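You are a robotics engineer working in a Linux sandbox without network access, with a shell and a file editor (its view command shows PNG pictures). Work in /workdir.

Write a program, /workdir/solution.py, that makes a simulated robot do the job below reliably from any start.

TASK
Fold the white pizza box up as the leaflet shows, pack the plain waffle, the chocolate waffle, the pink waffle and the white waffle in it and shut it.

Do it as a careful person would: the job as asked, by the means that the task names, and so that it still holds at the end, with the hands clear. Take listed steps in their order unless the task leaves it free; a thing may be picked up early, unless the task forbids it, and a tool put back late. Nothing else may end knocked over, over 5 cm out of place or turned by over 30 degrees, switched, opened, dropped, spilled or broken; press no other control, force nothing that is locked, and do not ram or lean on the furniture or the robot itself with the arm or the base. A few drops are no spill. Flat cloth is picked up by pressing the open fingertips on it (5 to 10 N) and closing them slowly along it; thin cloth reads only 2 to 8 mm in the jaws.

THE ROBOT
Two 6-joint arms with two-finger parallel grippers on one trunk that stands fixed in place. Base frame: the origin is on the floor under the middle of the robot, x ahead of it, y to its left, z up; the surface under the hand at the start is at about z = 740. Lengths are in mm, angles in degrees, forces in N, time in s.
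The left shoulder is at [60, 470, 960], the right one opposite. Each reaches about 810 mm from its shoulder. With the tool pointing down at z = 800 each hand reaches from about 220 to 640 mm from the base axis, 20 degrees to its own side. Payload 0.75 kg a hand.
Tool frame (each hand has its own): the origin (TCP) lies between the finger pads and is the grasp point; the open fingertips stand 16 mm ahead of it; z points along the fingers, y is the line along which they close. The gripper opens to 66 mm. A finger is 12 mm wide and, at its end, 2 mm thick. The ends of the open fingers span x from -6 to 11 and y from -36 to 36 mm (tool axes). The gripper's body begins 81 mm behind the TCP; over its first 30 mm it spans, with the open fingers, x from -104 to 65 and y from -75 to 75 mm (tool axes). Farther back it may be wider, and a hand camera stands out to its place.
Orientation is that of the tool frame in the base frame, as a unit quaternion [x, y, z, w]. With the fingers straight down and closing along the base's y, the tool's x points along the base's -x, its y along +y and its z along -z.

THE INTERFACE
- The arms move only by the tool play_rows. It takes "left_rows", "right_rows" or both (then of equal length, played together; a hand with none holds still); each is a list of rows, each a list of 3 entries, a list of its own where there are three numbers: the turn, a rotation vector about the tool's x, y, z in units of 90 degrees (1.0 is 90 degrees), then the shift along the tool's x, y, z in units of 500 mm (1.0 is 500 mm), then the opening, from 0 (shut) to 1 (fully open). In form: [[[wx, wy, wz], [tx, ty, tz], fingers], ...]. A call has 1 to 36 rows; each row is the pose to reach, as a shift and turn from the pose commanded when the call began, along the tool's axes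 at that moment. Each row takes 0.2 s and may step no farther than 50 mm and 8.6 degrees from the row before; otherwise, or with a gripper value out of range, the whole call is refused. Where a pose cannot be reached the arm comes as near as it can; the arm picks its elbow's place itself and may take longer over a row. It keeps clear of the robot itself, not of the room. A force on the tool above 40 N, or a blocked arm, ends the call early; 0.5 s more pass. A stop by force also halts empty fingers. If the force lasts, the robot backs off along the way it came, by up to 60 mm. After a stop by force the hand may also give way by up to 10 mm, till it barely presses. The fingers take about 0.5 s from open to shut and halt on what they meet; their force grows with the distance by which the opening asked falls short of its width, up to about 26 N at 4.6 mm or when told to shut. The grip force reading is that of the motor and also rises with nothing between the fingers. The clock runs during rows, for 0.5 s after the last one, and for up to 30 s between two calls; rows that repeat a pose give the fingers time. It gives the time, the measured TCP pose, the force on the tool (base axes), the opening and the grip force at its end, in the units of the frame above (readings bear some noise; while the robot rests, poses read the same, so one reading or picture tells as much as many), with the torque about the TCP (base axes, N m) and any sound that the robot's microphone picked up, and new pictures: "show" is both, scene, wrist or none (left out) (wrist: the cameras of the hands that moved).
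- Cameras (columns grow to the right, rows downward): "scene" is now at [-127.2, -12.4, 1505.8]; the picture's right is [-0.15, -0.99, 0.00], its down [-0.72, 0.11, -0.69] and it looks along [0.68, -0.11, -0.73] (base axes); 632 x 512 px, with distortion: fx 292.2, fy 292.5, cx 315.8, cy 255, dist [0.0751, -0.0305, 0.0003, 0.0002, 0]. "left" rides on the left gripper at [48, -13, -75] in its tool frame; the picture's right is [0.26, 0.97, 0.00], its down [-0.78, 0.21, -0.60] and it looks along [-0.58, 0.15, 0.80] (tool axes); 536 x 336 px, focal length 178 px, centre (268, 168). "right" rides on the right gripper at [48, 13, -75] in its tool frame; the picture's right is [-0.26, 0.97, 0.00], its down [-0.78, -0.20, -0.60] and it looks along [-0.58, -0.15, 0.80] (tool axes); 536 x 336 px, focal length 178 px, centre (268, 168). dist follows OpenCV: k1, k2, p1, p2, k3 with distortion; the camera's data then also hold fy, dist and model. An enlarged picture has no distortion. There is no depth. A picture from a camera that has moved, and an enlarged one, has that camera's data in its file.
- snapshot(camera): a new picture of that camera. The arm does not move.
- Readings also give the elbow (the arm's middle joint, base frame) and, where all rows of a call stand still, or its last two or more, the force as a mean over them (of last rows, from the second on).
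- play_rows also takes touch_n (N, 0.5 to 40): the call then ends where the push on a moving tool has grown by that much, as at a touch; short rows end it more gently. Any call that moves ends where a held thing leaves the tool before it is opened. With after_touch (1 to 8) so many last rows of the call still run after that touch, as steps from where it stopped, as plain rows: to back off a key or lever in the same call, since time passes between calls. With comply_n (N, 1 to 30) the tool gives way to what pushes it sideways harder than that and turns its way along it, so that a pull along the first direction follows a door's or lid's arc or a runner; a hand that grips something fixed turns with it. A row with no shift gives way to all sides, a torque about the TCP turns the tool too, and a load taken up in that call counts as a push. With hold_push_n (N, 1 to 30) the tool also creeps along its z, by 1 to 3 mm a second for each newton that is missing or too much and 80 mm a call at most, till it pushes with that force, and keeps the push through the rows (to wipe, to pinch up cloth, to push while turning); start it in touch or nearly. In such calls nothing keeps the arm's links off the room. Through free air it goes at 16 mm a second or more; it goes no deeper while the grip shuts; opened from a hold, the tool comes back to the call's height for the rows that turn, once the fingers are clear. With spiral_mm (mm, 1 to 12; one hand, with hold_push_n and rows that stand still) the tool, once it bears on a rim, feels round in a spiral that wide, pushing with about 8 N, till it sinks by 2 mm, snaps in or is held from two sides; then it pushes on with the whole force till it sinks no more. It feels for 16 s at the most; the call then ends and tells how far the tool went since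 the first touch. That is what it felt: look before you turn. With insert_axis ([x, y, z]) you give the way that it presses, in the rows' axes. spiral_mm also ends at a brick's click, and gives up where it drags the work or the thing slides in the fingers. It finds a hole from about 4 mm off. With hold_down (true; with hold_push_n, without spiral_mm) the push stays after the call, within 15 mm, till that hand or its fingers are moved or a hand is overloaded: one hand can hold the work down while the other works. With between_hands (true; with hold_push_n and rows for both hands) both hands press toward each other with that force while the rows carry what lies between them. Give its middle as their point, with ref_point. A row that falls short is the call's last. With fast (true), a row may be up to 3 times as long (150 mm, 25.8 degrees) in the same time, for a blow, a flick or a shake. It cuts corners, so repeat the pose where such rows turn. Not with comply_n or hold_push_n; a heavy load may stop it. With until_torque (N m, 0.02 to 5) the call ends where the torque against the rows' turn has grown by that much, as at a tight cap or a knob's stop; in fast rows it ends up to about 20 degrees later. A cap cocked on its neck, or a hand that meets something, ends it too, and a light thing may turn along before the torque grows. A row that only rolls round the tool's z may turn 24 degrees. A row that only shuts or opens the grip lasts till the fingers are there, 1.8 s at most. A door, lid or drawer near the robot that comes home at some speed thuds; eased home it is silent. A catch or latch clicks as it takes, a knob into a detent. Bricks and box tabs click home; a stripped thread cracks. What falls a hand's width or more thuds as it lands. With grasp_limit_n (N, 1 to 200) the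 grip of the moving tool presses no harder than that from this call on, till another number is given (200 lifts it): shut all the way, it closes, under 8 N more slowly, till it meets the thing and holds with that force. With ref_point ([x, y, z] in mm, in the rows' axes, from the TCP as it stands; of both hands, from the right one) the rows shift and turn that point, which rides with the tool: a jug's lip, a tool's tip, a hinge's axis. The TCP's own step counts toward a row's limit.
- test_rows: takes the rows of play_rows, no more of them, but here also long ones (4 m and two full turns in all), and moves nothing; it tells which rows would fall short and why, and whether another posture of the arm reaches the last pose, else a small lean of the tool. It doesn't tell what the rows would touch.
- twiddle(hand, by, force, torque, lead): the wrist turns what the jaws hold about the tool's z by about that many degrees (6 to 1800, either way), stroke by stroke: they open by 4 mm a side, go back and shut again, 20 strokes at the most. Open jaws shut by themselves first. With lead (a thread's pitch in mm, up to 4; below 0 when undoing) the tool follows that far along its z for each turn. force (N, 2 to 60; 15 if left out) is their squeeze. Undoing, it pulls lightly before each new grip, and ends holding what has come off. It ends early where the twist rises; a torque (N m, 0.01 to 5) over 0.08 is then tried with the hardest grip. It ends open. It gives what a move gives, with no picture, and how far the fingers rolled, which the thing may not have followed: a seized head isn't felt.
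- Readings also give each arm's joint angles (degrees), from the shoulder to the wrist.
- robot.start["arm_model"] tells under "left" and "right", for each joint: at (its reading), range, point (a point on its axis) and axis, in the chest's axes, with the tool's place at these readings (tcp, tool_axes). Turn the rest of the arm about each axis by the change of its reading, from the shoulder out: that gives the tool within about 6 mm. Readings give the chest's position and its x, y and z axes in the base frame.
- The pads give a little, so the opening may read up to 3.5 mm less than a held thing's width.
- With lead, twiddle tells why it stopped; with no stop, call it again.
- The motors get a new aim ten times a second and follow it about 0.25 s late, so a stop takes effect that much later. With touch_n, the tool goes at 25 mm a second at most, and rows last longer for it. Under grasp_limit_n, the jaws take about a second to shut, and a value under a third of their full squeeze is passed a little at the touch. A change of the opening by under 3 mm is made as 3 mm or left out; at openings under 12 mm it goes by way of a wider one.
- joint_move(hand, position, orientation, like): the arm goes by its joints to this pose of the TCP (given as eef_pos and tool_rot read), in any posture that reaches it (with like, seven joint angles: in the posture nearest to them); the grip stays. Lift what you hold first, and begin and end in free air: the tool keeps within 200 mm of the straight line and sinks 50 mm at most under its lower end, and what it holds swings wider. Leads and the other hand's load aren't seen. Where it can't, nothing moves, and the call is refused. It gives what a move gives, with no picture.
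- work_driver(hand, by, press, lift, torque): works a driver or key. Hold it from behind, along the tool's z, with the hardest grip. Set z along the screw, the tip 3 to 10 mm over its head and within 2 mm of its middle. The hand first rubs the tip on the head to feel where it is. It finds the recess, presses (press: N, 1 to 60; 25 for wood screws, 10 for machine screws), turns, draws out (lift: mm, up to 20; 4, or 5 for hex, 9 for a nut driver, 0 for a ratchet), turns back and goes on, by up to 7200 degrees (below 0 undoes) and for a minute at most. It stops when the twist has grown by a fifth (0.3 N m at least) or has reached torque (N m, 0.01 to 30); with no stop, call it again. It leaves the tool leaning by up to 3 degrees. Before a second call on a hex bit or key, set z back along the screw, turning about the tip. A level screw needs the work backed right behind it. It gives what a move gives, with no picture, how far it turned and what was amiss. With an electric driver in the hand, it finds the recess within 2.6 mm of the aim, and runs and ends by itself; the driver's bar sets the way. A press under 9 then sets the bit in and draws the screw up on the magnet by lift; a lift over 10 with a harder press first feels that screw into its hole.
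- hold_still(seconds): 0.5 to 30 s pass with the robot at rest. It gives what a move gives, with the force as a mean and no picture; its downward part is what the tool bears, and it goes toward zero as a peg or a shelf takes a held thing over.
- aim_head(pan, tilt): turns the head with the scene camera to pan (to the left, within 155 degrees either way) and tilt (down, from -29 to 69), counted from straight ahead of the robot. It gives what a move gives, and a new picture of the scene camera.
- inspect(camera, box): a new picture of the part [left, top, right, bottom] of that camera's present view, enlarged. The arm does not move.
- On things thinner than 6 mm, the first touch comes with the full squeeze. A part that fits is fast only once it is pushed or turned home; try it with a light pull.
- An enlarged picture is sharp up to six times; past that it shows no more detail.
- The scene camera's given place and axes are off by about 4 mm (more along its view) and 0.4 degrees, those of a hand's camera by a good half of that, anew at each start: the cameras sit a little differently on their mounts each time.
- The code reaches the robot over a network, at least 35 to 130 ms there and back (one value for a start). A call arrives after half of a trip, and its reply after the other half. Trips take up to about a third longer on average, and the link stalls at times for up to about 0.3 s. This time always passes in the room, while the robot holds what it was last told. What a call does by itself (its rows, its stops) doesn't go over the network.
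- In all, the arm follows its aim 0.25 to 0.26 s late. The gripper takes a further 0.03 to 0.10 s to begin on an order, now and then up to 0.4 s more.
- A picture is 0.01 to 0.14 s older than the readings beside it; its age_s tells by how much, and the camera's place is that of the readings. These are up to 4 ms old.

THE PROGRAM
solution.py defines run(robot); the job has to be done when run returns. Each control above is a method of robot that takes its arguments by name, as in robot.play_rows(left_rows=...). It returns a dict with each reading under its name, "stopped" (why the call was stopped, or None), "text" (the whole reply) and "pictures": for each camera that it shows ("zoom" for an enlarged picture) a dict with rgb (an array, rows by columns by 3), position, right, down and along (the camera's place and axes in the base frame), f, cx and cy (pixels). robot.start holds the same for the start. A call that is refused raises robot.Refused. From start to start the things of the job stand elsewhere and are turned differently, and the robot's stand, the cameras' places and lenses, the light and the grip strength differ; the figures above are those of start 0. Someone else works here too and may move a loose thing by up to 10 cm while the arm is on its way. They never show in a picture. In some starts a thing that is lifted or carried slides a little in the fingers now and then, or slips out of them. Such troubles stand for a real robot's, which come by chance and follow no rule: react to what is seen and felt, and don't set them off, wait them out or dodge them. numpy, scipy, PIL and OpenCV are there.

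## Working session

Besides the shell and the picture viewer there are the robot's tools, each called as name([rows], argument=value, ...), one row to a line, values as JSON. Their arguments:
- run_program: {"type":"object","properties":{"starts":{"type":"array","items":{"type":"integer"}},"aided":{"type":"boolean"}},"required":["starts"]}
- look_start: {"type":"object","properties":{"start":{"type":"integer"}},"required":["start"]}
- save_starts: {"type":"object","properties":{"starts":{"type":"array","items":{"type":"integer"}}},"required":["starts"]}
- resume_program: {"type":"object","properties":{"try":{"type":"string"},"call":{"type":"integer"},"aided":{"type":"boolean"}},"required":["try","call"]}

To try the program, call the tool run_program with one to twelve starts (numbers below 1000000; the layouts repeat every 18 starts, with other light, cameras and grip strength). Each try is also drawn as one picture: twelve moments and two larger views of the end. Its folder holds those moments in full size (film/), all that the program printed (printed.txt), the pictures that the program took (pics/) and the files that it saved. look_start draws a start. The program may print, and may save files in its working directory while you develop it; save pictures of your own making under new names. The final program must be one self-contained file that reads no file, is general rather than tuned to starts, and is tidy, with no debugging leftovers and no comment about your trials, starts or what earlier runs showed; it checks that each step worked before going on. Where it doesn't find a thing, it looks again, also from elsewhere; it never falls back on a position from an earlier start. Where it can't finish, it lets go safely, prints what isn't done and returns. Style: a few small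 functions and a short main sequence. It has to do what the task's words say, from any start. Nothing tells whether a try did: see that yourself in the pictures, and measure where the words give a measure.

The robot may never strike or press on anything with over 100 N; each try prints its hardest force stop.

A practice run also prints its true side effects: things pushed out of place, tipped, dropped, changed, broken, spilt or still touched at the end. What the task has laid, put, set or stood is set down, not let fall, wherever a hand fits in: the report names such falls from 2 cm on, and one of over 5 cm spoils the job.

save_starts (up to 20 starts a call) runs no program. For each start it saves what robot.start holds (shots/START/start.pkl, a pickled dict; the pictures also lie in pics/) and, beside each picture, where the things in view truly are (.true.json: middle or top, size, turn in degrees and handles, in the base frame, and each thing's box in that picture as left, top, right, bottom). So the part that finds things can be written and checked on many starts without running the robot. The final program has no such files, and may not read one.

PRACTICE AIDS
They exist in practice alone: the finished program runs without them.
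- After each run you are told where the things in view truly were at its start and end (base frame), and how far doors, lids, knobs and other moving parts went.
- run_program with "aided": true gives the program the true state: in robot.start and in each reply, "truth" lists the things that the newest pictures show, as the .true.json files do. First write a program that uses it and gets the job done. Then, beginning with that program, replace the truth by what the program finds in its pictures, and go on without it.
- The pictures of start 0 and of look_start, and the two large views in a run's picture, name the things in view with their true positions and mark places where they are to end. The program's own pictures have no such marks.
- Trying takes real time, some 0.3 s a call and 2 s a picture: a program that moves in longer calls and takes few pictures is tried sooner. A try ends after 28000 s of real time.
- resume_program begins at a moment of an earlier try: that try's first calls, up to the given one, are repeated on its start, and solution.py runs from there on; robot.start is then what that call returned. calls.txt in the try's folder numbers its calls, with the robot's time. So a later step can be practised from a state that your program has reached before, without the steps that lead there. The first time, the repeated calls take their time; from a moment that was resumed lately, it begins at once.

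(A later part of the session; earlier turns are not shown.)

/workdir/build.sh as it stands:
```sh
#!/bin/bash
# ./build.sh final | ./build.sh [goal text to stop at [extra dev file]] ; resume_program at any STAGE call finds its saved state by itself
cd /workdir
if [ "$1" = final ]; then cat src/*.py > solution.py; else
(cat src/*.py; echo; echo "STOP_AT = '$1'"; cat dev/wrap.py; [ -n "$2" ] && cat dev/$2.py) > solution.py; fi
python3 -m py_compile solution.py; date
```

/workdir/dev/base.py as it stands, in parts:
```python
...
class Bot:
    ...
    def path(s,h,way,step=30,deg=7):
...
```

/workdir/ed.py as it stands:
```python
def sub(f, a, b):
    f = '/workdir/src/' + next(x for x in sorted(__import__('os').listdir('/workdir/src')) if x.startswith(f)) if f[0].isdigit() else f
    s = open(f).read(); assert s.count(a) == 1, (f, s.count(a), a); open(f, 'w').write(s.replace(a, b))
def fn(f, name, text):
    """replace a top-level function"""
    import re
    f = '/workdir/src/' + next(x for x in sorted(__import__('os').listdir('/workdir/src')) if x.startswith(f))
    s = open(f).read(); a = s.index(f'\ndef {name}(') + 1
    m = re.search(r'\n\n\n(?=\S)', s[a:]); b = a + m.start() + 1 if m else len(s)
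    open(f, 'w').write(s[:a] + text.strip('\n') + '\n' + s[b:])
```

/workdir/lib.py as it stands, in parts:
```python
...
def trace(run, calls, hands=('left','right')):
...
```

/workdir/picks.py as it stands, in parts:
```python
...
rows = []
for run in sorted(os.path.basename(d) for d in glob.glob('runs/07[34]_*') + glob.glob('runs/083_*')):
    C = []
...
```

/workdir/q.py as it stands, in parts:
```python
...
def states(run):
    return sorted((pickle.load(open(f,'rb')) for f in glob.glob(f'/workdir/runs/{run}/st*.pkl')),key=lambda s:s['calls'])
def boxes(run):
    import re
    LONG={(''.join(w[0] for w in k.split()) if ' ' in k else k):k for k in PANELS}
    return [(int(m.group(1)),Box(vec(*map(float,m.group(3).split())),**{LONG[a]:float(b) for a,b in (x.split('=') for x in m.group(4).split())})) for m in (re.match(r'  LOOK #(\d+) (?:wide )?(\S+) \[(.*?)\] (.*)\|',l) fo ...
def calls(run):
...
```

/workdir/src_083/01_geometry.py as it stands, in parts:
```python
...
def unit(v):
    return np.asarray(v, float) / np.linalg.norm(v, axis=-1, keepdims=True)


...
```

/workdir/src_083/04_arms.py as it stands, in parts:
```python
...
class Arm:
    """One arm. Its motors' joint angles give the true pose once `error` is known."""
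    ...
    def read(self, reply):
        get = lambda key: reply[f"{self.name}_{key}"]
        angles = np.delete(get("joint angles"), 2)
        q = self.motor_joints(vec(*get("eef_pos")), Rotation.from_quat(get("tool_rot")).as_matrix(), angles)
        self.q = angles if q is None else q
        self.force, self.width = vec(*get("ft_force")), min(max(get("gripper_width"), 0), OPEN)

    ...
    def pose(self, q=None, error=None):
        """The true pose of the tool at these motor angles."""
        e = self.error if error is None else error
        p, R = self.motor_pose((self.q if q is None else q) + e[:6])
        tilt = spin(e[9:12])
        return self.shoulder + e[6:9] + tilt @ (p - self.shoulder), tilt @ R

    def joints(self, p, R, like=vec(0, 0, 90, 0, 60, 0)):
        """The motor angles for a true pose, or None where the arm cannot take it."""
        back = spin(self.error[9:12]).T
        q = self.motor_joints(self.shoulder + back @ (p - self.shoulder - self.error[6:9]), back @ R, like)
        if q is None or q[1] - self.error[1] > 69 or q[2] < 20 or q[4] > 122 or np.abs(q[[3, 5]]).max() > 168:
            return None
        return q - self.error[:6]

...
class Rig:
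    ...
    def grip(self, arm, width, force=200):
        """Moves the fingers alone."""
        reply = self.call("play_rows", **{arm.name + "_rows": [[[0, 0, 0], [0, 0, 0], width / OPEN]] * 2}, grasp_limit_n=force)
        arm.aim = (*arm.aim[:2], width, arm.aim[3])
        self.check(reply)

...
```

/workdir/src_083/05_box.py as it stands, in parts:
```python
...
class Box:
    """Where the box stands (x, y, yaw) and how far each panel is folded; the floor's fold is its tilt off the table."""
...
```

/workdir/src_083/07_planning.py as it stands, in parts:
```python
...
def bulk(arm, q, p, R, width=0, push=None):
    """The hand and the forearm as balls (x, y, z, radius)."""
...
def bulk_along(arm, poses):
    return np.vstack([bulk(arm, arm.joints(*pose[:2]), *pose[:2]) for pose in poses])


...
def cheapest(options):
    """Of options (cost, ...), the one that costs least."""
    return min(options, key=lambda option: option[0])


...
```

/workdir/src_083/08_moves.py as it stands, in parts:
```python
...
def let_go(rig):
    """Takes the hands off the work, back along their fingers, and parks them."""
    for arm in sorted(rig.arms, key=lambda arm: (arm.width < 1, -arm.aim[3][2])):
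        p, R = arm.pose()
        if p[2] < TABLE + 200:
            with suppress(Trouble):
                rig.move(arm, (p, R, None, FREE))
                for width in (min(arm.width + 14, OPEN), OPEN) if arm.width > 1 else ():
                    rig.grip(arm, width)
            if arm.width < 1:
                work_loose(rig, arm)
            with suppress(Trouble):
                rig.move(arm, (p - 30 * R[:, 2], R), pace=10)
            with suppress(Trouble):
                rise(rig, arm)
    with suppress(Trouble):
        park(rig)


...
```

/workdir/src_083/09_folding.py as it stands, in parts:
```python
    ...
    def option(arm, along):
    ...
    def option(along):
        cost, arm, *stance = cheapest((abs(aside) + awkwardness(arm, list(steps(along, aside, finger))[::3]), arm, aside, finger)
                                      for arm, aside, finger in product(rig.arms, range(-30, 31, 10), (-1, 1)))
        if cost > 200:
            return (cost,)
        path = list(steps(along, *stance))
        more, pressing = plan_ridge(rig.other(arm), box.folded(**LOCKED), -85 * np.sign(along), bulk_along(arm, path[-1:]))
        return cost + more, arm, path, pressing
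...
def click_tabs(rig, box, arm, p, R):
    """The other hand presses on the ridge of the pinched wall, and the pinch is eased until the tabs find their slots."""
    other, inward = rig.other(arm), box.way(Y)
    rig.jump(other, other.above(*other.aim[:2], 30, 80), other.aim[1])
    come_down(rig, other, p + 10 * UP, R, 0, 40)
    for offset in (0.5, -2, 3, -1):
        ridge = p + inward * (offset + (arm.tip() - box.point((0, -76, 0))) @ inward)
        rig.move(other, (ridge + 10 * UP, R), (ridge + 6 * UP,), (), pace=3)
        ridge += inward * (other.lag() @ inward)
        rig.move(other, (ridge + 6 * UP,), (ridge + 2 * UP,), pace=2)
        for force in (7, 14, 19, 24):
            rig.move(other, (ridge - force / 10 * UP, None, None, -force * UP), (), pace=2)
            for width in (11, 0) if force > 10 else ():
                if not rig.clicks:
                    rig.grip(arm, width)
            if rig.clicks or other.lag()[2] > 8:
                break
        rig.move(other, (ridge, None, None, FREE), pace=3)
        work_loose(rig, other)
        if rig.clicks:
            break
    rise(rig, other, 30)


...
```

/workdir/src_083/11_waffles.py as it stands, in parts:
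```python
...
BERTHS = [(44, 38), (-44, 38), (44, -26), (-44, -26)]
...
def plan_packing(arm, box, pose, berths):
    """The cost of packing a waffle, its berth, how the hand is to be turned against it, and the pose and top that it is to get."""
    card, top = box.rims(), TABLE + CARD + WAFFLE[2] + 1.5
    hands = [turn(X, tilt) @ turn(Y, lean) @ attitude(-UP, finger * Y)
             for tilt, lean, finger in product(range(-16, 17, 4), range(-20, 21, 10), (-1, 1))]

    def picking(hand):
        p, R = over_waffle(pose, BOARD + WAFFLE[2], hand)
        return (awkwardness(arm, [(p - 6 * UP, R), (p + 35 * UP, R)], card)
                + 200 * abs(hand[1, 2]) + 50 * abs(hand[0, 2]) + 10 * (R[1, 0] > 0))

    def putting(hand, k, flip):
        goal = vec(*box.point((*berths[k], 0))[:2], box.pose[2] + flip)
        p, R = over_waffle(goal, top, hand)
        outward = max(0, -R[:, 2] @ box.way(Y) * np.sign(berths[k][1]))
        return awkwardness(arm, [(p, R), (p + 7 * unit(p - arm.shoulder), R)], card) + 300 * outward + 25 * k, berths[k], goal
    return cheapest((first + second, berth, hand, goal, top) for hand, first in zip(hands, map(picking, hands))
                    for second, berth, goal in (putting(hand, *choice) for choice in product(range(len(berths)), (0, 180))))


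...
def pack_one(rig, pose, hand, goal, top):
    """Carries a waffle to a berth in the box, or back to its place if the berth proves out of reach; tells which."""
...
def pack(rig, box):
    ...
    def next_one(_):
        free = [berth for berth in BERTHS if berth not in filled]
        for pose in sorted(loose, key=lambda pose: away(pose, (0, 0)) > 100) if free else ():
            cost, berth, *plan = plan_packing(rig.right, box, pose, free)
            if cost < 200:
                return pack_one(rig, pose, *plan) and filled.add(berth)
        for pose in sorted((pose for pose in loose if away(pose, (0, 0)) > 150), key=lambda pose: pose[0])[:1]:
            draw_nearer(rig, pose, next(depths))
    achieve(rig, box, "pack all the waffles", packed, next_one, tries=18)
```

```bash
cd /workdir; cat > e1.py <<'EOF'
from ed import *
sub('11', "product(range(-16, 17, 4), range(-20, 21, 10), (-1, 1))]", "product(range(-8, 9, 4), range(-20, 21, 10), (-1, 1))]")
sub('09', '''                if not rig.clicks:
                    rig.grip(arm, width)
''', '''                rig.grip(arm, width)
''')
sub('11', '''            if cost < 200:
                return pack_one(rig, pose, *plan) and filled.add(berth)
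''', '''            if cost < 200:
                if pack_one(rig, pose, *plan):
                    filled.add(berth)
                return
''')
sub('07', "return min(options, key=lambda option: option[0])", "return min(options, key=lambda option: option[0], default=(np.inf,))")
sub('07', '''    return np.vstack([bulk(arm, arm.joints(*pose[:2]), *pose[:2]) for pose in poses])''', '''    joints = [arm.joints(*pose[:2]) for pose in poses]
    return np.vstack([bulk(arm, q, *pose[:2]) for q, pose in zip(joints, poses) if q is not None])''')
EOF
python3 e1.py; cat > pk.py <<'EOF'
from q import *
import re, os
for run in sorted(os.path.basename(d) for d in glob.glob('runs/074_*') + glob.glob('runs/083_*')):
    S=states(run); A=Arm('right',start); A.error=S[0]['arms'][1][0]
    t=open(f'runs/{run}/trace.txt').read(); m=re.search(r'call (\d+) t=\d+ pack all',t)
    if not m: continue
    s=[s for s in S if s['calls']==int(m[1])][0]
    box=Box(s['pose'],**s['folds']); free=list(BERTHS); out=[]
    todo=[w.copy() for w in s['waffles']]; names=list('PCKW')
    while todo:
        for i,w in enumerate(todo):
            cost,berth,hand,goal,top=plan_packing(A,box,w,free)
            if cost<200: out.append(f"{names.pop(i)}{w[0]:.0f}:{cost:.0f}/t{np.degrees(np.arcsin(abs(hand[1,2]))):.0f}l{np.degrees(np.arcsin(abs(hand[0,2]))):.0f}b{BERTHS.index(berth)}"); free.remove(berth); todo.pop(i); break
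        else:
            w=min(todo,key=lambda w:w[0]); w[:2]+=35*unit(A.shoulder[:2]-w[:2]); out.append('drag')
            if len(out)>14: break
    print(run[4:],int(run[9:])%18,*out,flush=True)
EOF
time python3 pk.py; python3 -m pyflakes --version
```

```text
start105 15 P584:18/t0l20b0 C500:0/t0l0b1 K414:0/t0l0b2 W330:0/t0l0b3
start109 1 P422:15/t0l10b0 C506:0/t0l0b1 K590:14/t0l0b2 drag W641:54/t4l10b3
start114 6 P668:44/t0l20b0 C584:0/t0l0b1 K500:0/t0l0b2 W418:0/t0l0b3
start116 8 P320:17/t0l20b0 C404:0/t0l0b1 K488:0/t0l0b2 W574:0/t0l0b3
start117 9 P402:15/t0l10b0 C486:0/t0l0b1 K570:0/t0l0b2 W656:59/t8l10b3
start118 10 P436:15/t0l10b0 C522:0/t0l0b1 K606:19/t0l0b2 drag W657:61/t8l10b3
start120 12 P638:37/t0l20b0 C552:0/t0l0b1 K468:0/t0l0b2 W384:0/t0l0b3
start122 14 K600:23/t0l20b0 W516:0/t0l0b1 drag C651:49/t0l20b2 drag drag drag P670:69/t8l10b3
start140 14 K604:23/t0l20b0 W518:0/t0l0b1 drag C655:51/t4l20b2 drag drag drag P673:69/t8l10b3
start158 14 K602:23/t0l20b0 W518:0/t0l0b1 drag C653:51/t4l20b2 drag drag drag P671:70/t8l10b3
start123 15 P586:17/t0l20b0 C500:0/t0l0b1 K416:0/t0l0b2 W330:0/t0l0b3
start124 16 P350:14/t0l10b0 C434:0/t0l0b1 K518:0/t0l0b2 W602:8/t0l0b3
start125 17 P342:16/t0l10b0 C426:0/t0l0b1 K510:0/t0l0b2 W594:4/t0l0b3
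start126 0 P276:13/t0l10b0 C360:0/t0l0b1 K444:0/t0l0b2 W528:0/t0l0b3
start127 1 P424:13/t0l10b0 C508:0/t0l0b1 K592:13/t0l0b2 drag W643:52/t4l10b3
start128 2 P600:21/t0l10b0 C516:0/t0l0b1 K430:0/t0l0b2 W346:0/t0l0b3
start129 3 P608:24/t0l20b0 C524:0/t0l0b1 K438:0/t0l0b2 W354:0/t0l0b3
start130 4 P332:16/t0l10b0 C418:0/t0l0b1 K502:0/t0l0b2 W586:6/t0l0b3
start131 5 P576:11/t0l10b0 C492:0/t0l0b1 K408:0/t0l0b2 W324:0/t0l0b3
start132 6 P668:45/t0l20b0 C584:0/t0l0b1 K500:0/t0l0b2 W418:0/t0l0b3
start133 7 P316:17/t0l20b0 C396:0/t0l0b1 K476:0/t0l0b2 W556:0/t0l0b3
start176 14 K598:22/t0l20b0 W514:0/t0l0b1 drag C651:49/t0l20b2 drag drag drag P667:66/t8l10b3
real	0m48.632s
user	0m48.438s
sys	0m0.127s
python3.13: No module named pyflakes
```

```bash
cd /workdir && ./build.sh final && wc -l solution.py && python3 -c "import ast;ast.parse(open('solution.py').read())" && sed -n 1,420p solution.py
```

```text
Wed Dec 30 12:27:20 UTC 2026
1695 solution.py
"""Folds the pizza box as its leaflet shows, packs the four waffles and shuts the lid.

Lengths are in mm, angles in degrees, forces in N. The box frame has its origin on the table under the
middle of the box's floor, x across the box and y from the front wall toward the lid.
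"""
import copy
from collections import namedtuple
from contextlib import suppress
from itertools import chain, product, repeat

import cv2
import numpy as np
from scipy.ndimage import gaussian_filter, map_coordinates
from scipy.optimize import least_squares
from scipy.spatial.transform import Rotation

TABLE = 740.0
CARD = 3.0
PLATFORM = np.array([180.0, 833.0])    # the front and the top of the robot's own body
X, Y, UP = np.eye(3)


class Trouble(Exception):
    """A step that could not be finished."""


class Slip(Trouble):
    """What lay between the fingers has left them."""


# ---------------------------------------------------------------- geometry

def vec(*values):
    return np.array(values, float)


def unit(v):
    return np.asarray(v, float) / np.linalg.norm(v, axis=-1, keepdims=True)


def capped(v, most):
    return v * min(1, most / (np.linalg.norm(v) + 1e-9))


def spin(degrees):
    return Rotation.from_rotvec(degrees, degrees=True).as_matrix()


def spin_of(R):
    return Rotation.from_matrix(R).as_rotvec(degrees=True)


def turn(axis, degrees):
    (x, y, z), c, s = axis, np.cos(np.radians(degrees)), np.sin(np.radians(degrees))
    return c * np.eye(3) + s * np.array([[0, -z, y], [z, 0, -x], [-y, x, 0]]) + (1 - c) * np.outer(axis, axis)


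def wrap(degrees):
    return (degrees + 180) % 360 - 180


def polar(degrees):
    return np.cos(np.radians(degrees)), np.sin(np.radians(degrees))


def bearing(v):
    return np.degrees(np.arctan2(v[1], v[0]))


def attitude(along, closing):
    """The tool orientation whose fingers point `along` and close as nearly as may be along `closing`."""
    z = unit(along)
    y = unit(closing - np.dot(closing, z) * z)
    return np.column_stack([np.cross(y, z), y, z])


def leaning(toward, lean, roll=0):
    """Fingers leaning from straight down toward a bearing, closing across it but for the roll."""
    return turn(UP, toward) @ turn(Y, 180 - lean) @ turn(UP, roll)


def course_of(table):
    """A table whose first column counts steps, filled in step by step."""
    table = np.array(table, float)
    return np.column_stack([np.interp(np.arange(table[-1, 0] + 1), table[:, 0], part) for part in table.T[1:]])
# ---------------------------------------------------------------- cameras

class View:
    """A picture with its camera."""

    def __init__(self, picture):
        self.rgb = picture["rgb"]
        self.place = vec(*picture["position"])
        self.axes = np.column_stack([picture[k] for k in ("right", "down", "along")])
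        self.focal = vec(picture["f"], picture.get("fy", picture["f"]))
        self.centre = vec(picture["cx"], picture["cy"])
        self.bend = (0, 0) if picture.get("dist") is None else picture["dist"][:2]
        self.size = vec(*self.rgb.shape[1::-1])
        self.light = gaussian_filter(np.log(self.rgb[..., 2] + 15.0), 0.7)
        self.paleness = self.light - 0.6 * gaussian_filter(np.log(self.rgb[..., 0] + 15.0), 0.7)

    def seen_from(self, place, axes):
        other = copy.copy(self)
        other.place, other.axes = place, axes
        return other

    def nudged(self, by):
        return self.seen_from(self.place + by[:3], spin(by[3:]) @ self.axes)

    def pixel(self, points):
        d = (points - self.place) @ self.axes
        xy = d[..., :2] / np.maximum(d[..., 2:], 1)
        r2 = (xy ** 2).sum(-1, keepdims=True)
        return xy * (1 + self.bend[0] * r2 + self.bend[1] * r2 ** 2) * self.focal + self.centre

    def shows(self, pixels, margin=3):
        return ((pixels > margin) & (pixels < self.size - 1 - margin)).all(-1)

    def from_above(self, xs, ys, z):
        """The picture laid out on the level plane at height z, rows along xs and columns along ys."""
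        grid = np.stack(np.broadcast_arrays(xs[:, None], ys[None], z), -1)
        return cv2.remap(self.rgb, self.pixel(grid).astype(np.float32), None, cv2.INTER_LINEAR)

    def normals(self, points, along, outward):
        """Where points of edges lie in the picture, and the way across each edge there."""
        at = self.pixel(points)
        tangent = unit(self.pixel(points + 0.5 * along) - at + 1e-9)
        across = tangent[:, ::-1] * [1, -1]
        side = np.sign(((self.pixel(points + 0.5 * outward) - at) * across).sum(1, keepdims=True))
        return at, across * side

    def edges(self, at, across, reach, image=None):
        """The nearby places where the picture falls from light to dark, and which of them were found."""
        steps = np.linspace(-reach, reach, 33)
        line = at[:, None] + across[:, None] * steps[:, None]
        image = self.light if image is None else image
        drop = sample(image, line - 0.8 * across[:, None]) - sample(image, line + 0.8 * across[:, None])
        lit = np.exp(sample(self.light, line - 2 * across[:, None]))
        best = (drop * lit ** 1.5).argmax(1)
        each = np.arange(len(at))
        return line[each, best], (drop[each, best] > 0.04) & (best > 0) & (best < 32) & self.shows(at)


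def sample(image, pixels):
    return map_coordinates(image, [pixels[..., 1], pixels[..., 0]], order=1, mode="nearest")


def misses(view, points, found, across):
    return ((view.pixel(points) - found) * across).sum(1)


# ---------------------------------------------------------------- the flat blank

HALF_OUTLINE = [(42, -183.5), (44, -186.7), (74, -186.7), (76, -183.5), (101.5, -183.5), (104, -135.5), (104, -129),
                (108, -129), (110, -135.4), (145, -135.4), (155, -115.4), (155, -75.7), (157, -75.7), (157, 75.7),
                (155, 75.7), (155, 113), (145, 133), (110, 133), (102.4, 136), (110, 137), (120, 143), (132, 158),
                (144.5, 182), (144.5, 254), (102.4, 270), (102.4, 277.2), (97.5, 277.2), (86, 317.8)]
OUTLINE = np.array(HALF_OUTLINE + [(-x, y) for x, y in HALF_OUTLINE[::-1]])
SLOTS = [np.array([(a, -74.7), (a, -70), (b, -70), (b, -74.7)]) for a, b in ((41, 77), (-77, -41))]


def rim(polygon, step=5.0):
    """Points along a polygon's longer edges, with the directions along the edge and out of the polygon."""
    points, along = [], []
    for a, b in zip(polygon, np.roll(polygon, -1, 0)):
        length = np.linalg.norm(b - a)
        for t in np.arange(2.5, length - 2.4, step) if length > 4.5 else ():
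            points.append((*(a + (b - a) * t / length), CARD))
            along.append((*(b - a) / length, 0))
    return np.array(points), np.array(along), np.cross(along, UP)


BLANK_RIM = [np.concatenate(part) for part in zip(rim(OUTLINE), *(rim(slot, 3) for slot in SLOTS))]


def placed(pose, points):
    """Box-frame points in the base frame, for a pose (x, y, yaw) of the box."""
    return np.asarray(points, float) @ turn(UP, pose[2]).T + vec(pose[0], pose[1], TABLE)


def rim_at(pose):
    R = turn(UP, pose[2]).T
    return placed(pose, BLANK_RIM[0]), BLANK_RIM[1] @ R, BLANK_RIM[2] @ R


def rough_blank(view):
    """The pose at which the blank's outline best matches a pale patch on the table."""
    cell = 3.0
    xs, ys = np.arange(-130, 1000, cell), np.arange(-560, 720, cell)
    blue = view.from_above(xs, ys, TABLE + CARD)[..., 2].astype(np.float32)
    middle = blue[(xs > 260) & (xs < 580)][:, (ys > -200) & (ys < 380)]
    card = np.percentile(middle, 85)
    paleness = np.clip((blue / card - 0.72) / 0.2, 0, 1).astype(np.float32)
    best = (-1, None)
    for yaw in range(0, 360, 3):
        shape = np.zeros((240, 240), np.uint8)
        corners = OUTLINE @ turn(UP, yaw)[:2, :2].T / cell + 120
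        cv2.fillPoly(shape, [np.round(corners[:, ::-1] * 16).astype(np.int32)], 1, shift=4)
        inside = (shape - cv2.erode(shape, np.ones((9, 9)))).astype(np.float32)
        outside = (cv2.dilate(shape, np.ones((9, 9))) - shape).astype(np.float32)
        score = cv2.matchTemplate(paleness, inside / inside.sum() - outside / outside.sum(), cv2.TM_CCORR)
        row, column = np.unravel_index(score.argmax(), score.shape)
        if score.max() > best[0]:
            best = (score.max(), vec(xs[row + 120], ys[column + 120], yaw))
    return best[1]


def fit_rim(view, pose, reaches):
    """The pose that lays the blank's outline on the picture's edges."""
    for reach in reaches:
        at, across = view.normals(*rim_at(pose))
        found, ok = view.edges(at, across, reach)
        if ok.any():
            pose = least_squares(lambda p: misses(view, placed(p, BLANK_RIM[0][ok]), found[ok], across[ok]), pose,
                                 loss="cauchy", f_scale=max(0.5, reach / 5)).x
    return pose


# ---------------------------------------------------------------- the arms

FLANGE = np.array([[0, 0, 1.0], [0, 1, 0], [-1, 0, 0]])
STIFFNESS = vec(2.0, 5.5, 4.0, 0.7, 2.7, 0.5) * 1000 * np.radians(1)    # of the joints, N mm per square degree
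OPEN = 66.0
FREE = np.zeros(3)


def fingertip(finger=0, width=0.0):
    """The middle of a finger's end in the tool frame; finger is -1 or 1, or 0 for both when shut."""
    return vec(2.5, finger * width / 2, 14.8)


def droop(R):
    """How far the lowest corner of a finger's end lies under that end's middle."""
    return 5 * abs(R[2, 0]) + 1.2 * abs(R[2, 1])


def strides(a, b):
    """How many rows it takes from one pose to another."""
    return int(max(np.linalg.norm(b[0] - a[0]) / 45, np.linalg.norm(spin_of(a[1].T @ b[1])) / 8)) + 1


def between(a, b, t):
    return a[0] + t * (b[0] - a[0]), a[1] @ spin(t * spin_of(a[1].T @ b[1])), b[2]


class Arm:
    """One arm. Its motors' joint angles give the true pose once `error` is known."""

    def __init__(self, name, start):
        self.name = name
        self.side = 1 if name == "right" else -1
        self.shoulder = vec(60, -470 * self.side, 960)
        self.error = np.zeros(18)    # joint offsets; shift and tilt of the shoulder; shift and turn of the camera
        self.caution = 0    # further room to leave to the robot's body
        self.read(start)
        self.told = self.motor_pose(self.q)
        self.aim = (*self.pose(), self.width, FREE)
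        camera, (p, R) = View(start["pictures"][name]), self.told
        self.mount = R.T @ (camera.place - p), R.T @ camera.axes

    def read(self, reply):
        get = lambda key: reply[f"{self.name}_{key}"]
        angles = np.delete(get("joint angles"), 2)
        q = self.motor_joints(vec(*get("eef_pos")), Rotation.from_quat(get("tool_rot")).as_matrix(), angles)
        self.q = angles if q is None else q
        self.force, self.width = vec(*get("ft_force")), min(max(get("gripper_width"), 0), OPEN)

    def motor_pose(self, q):
        upper = turn(UP, self.side * q[0]) @ turn(Y, q[1])
        fore = upper @ turn(Y, q[2] - 90)
        R = fore @ turn(X, self.side * q[3]) @ turn(Y, q[4]) @ turn(X, self.side * q[5]) @ FLANGE
        return self.shoulder + upper @ vec(60, 0, 300) + 300 * fore[:, 0] + 200 * R[:, 2], R

    def motor_joints(self, p, R, like):
        wrist = p - 200 * R[:, 2] - self.shoulder
        span, upper, fore = np.linalg.norm(wrist), np.hypot(60, 300), 300
        if span > upper + fore - 1:
            return None
        rise = bearing((np.hypot(*wrist[:2]), wrist[2]))
        corner = lambda a, b: np.degrees(np.arccos((a * a + span * span - b * b) / (2 * a * span)))
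        lift, pitch = bearing((60, 300)) - rise - corner(upper, fore), corner(fore, upper) - rise
        M = (turn(UP, bearing(wrist)) @ turn(Y, pitch)).T @ R @ FLANGE.T
        bend = np.degrees(np.arccos(np.clip(M[0, 0], -1, 1)))
        twist, roll = self.side * bearing((-M[2, 0], M[1, 0])), self.side * bearing((M[0, 2], M[0, 1]))
        arm = self.side * bearing(wrist), lift, pitch + 90 - lift
        both = vec(*arm, twist, bend, roll), vec(*arm, wrap(twist + 180), -bend, wrap(roll + 180))
        return min(both, key=lambda q: np.abs(q - like)[3:5].sum())

    def pose(self, q=None, error=None):
        """The true pose of the tool at these motor angles."""
        e = self.error if error is None else error
        p, R = self.motor_pose((self.q if q is None else q) + e[:6])
        tilt = spin(e[9:12])
        return self.shoulder + e[6:9] + tilt @ (p - self.shoulder), tilt @ R

    def joints(self, p, R, like=vec(0, 0, 90, 0, 60, 0)):
        """The motor angles for a true pose, or None where the arm cannot take it."""
        back = spin(self.error[9:12]).T
        q = self.motor_joints(self.shoulder + back @ (p - self.shoulder - self.error[6:9]), back @ R, like)
        if q is None or q[1] - self.error[1] > 69 or q[2] < 20 or q[4] > 122 or np.abs(q[[3, 5]]).max() > 168:
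            return None
        return q - self.error[:6]

    def camera(self, view, q=None, error=None):
        """A picture of the hand's camera, seen from where that camera truly is."""
        e = self.error if error is None else error
        p, R = self.pose(q, e)
        return view.seen_from(p + R @ (self.mount[0] + e[12:15]), R @ self.mount[1] @ spin(e[15:]))

    def yielding(self, q):
        """How far each joint sags under the arm's weight, and the play that its friction leaves."""
        fore = turn(Y, q[1] + q[2] - 90)
        hand = 1.025 * (fore @ turn(X, q[3]) @ turn(Y, q[4]))[0, 0]
        elbow = 4.25 * fore[0, 0] + hand
        shoulder = elbow + 7.0 * np.sin(np.radians(q[1] + 11.3))
        return (vec(0, 0.125 * shoulder + 0.042, 0.251 * elbow - 0.572, 0, 0.11 * hand, 0),
                vec(0.122, 0.261 + 0.066 * shoulder, 0.729 - 0.082 * elbow, 0.17, 0.19, 0.156))

    def levers(self, q):
        """How far the fingertips go for a degree of each joint."""
        tips = np.array([p + R @ fingertip() for p, R in map(self.motor_pose, q + np.eye(7, 6) * 0.1)])
        return (tips[:6] - tips[6]) / 0.1

    def bracing(self, q, push):
        """How far beyond these angles the joints have to be asked for the fingertips to give this push."""
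        return self.levers(q) @ push / STIFFNESS if push.any() else 0

    def above(self, p, R, height, inward):
        """A place that high over p and at least that far toward the shoulder, where the hand can be turned so."""
        for back in range(inward, 200, 10):
            place = p + height * UP + back * unit((self.shoulder - p) * (0.6, 1, 0))
            q = self.joints(place, R)
            if q is not None and q[2] > 30:
                return place
        raise Trouble(f"the {self.name} arm cannot reach over {p.round()}")

    def tip(self):
        p, R = self.pose()
        return p + R @ fingertip()

    def lag(self):
        return self.aim[0] + self.aim[1] @ fingertip() - self.tip()

    def lacking(self):
        """The further push that would make up for the fingertips' lag."""
        levers = self.levers(self.q)
        return np.linalg.solve(levers.T @ (levers / STIFFNESS[:, None]), self.lag())

    def orders(self, steps):
        """The poses to ask of the motors for these true poses: each beyond the joints' sag and play."""
        q = self.q
        sag, play = self.yielding(q)
        asked = self.motor_joints(*self.told, q)
        lead = np.clip((asked + sag - q) / play, -1, 1) if asked is not None else 0
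        orders = []
        for p, R, width, push in steps:
            before, q = q, self.joints(p, R, q)
            if q is None:
                raise Trouble(f"the {self.name} arm cannot reach {p.round()}")
            sag, play = self.yielding(q)
            q = q + self.bracing(q, push)
            lead = np.clip(lead + (q - before) / 0.12, -1, 1)
            relief = np.interp(-push[2], (8, 20), (1, 0.5))    # pushing down takes the weight off the gears
            orders.append((*self.motor_pose(q - sag + relief * lead * play), width))
        return orders

    def rows(self, orders):
        p0, R0 = self.told
        return [[(spin_of(R0.T @ R) / 90).tolist(), (R0.T @ (p - p0) / 500).tolist(), width / OPEN] for p, R, width in orders]

    def steps(self, *waypoints, pace=25):
        """Waypoints (place, orientation, opening, push; None keeps it) cut into steps of `pace` mm at the most."""
        steps, last = [], self.aim
        for waypoint in waypoints:
            goal = [old if new is None else new for old, new in zip(last, (*waypoint, None, None, None, None))]
            swing = spin_of(last[1].T @ goal[1])
            count = int(max(np.linalg.norm(goal[0] - last[0]) / pace, np.linalg.norm(swing) / min(5, pace),
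                            np.linalg.norm(goal[3] - last[3]) / 8) + 0.999)
            width = last[2] if last[2] > 0 else min(self.width, goal[2])
            for t in np.arange(1, max(count, 1) + 1) / max(count, 1):
                steps.append((last[0] + t * (goal[0] - last[0]), last[1] @ spin(t * swing),
                              float(width + t * (goal[2] - width)), last[3] + t * (goal[3] - last[3])))
            last = goal
        return steps


class Rig:
    """The robot with its two arms and its head."""

    def __init__(self, robot):
        self.robot = robot
        self.arms = self.left, self.right = Arm("left", robot.start), Arm("right", robot.start)
        self.scene = View(robot.start["pictures"]["scene"])
        self.head_error = np.zeros((2, 3))    # shift and turn of the scene camera, in its own axes
        self.white = np.ones(3)    # the colour of the card in this light
        self.clear = -np.inf    # the y from which the table is free of waffles
        self.ceiling = TABLE    # the height from which hands pass over the card
        self.clicks = 0

    def other(self, arm):
        return self.left if arm is self.right else self.right

    def call(self, control, **arguments):
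        try:
            reply = getattr(self.robot, control)(**arguments)
        except self.robot.Refused as refusal:
            raise Trouble(str(refusal)) from None
        for arm in self.arms if "left_eef_pos" in reply else ():
            arm.read(reply)
        self.clicks += reply.get("heard", "").count("click")
        return reply

    def check(self, reply):
        """After a stop the motors hold the arms where they are."""
        if reply["stopped"] or "out of reach" in reply["text"]:
            for arm in self.arms:
                arm.told, arm.aim = arm.motor_pose(arm.q - arm.yielding(arm.q)[0]), (*arm.pose(), arm.aim[2], FREE)
                arm.caution = min(arm.caution + 4 * ("robot's body" in reply["text"]), 12)
            reason = reply["stopped"] or "a pose is out of reach"
            raise (Slip if "left the tool" in reason else Trouble)(reason)
```

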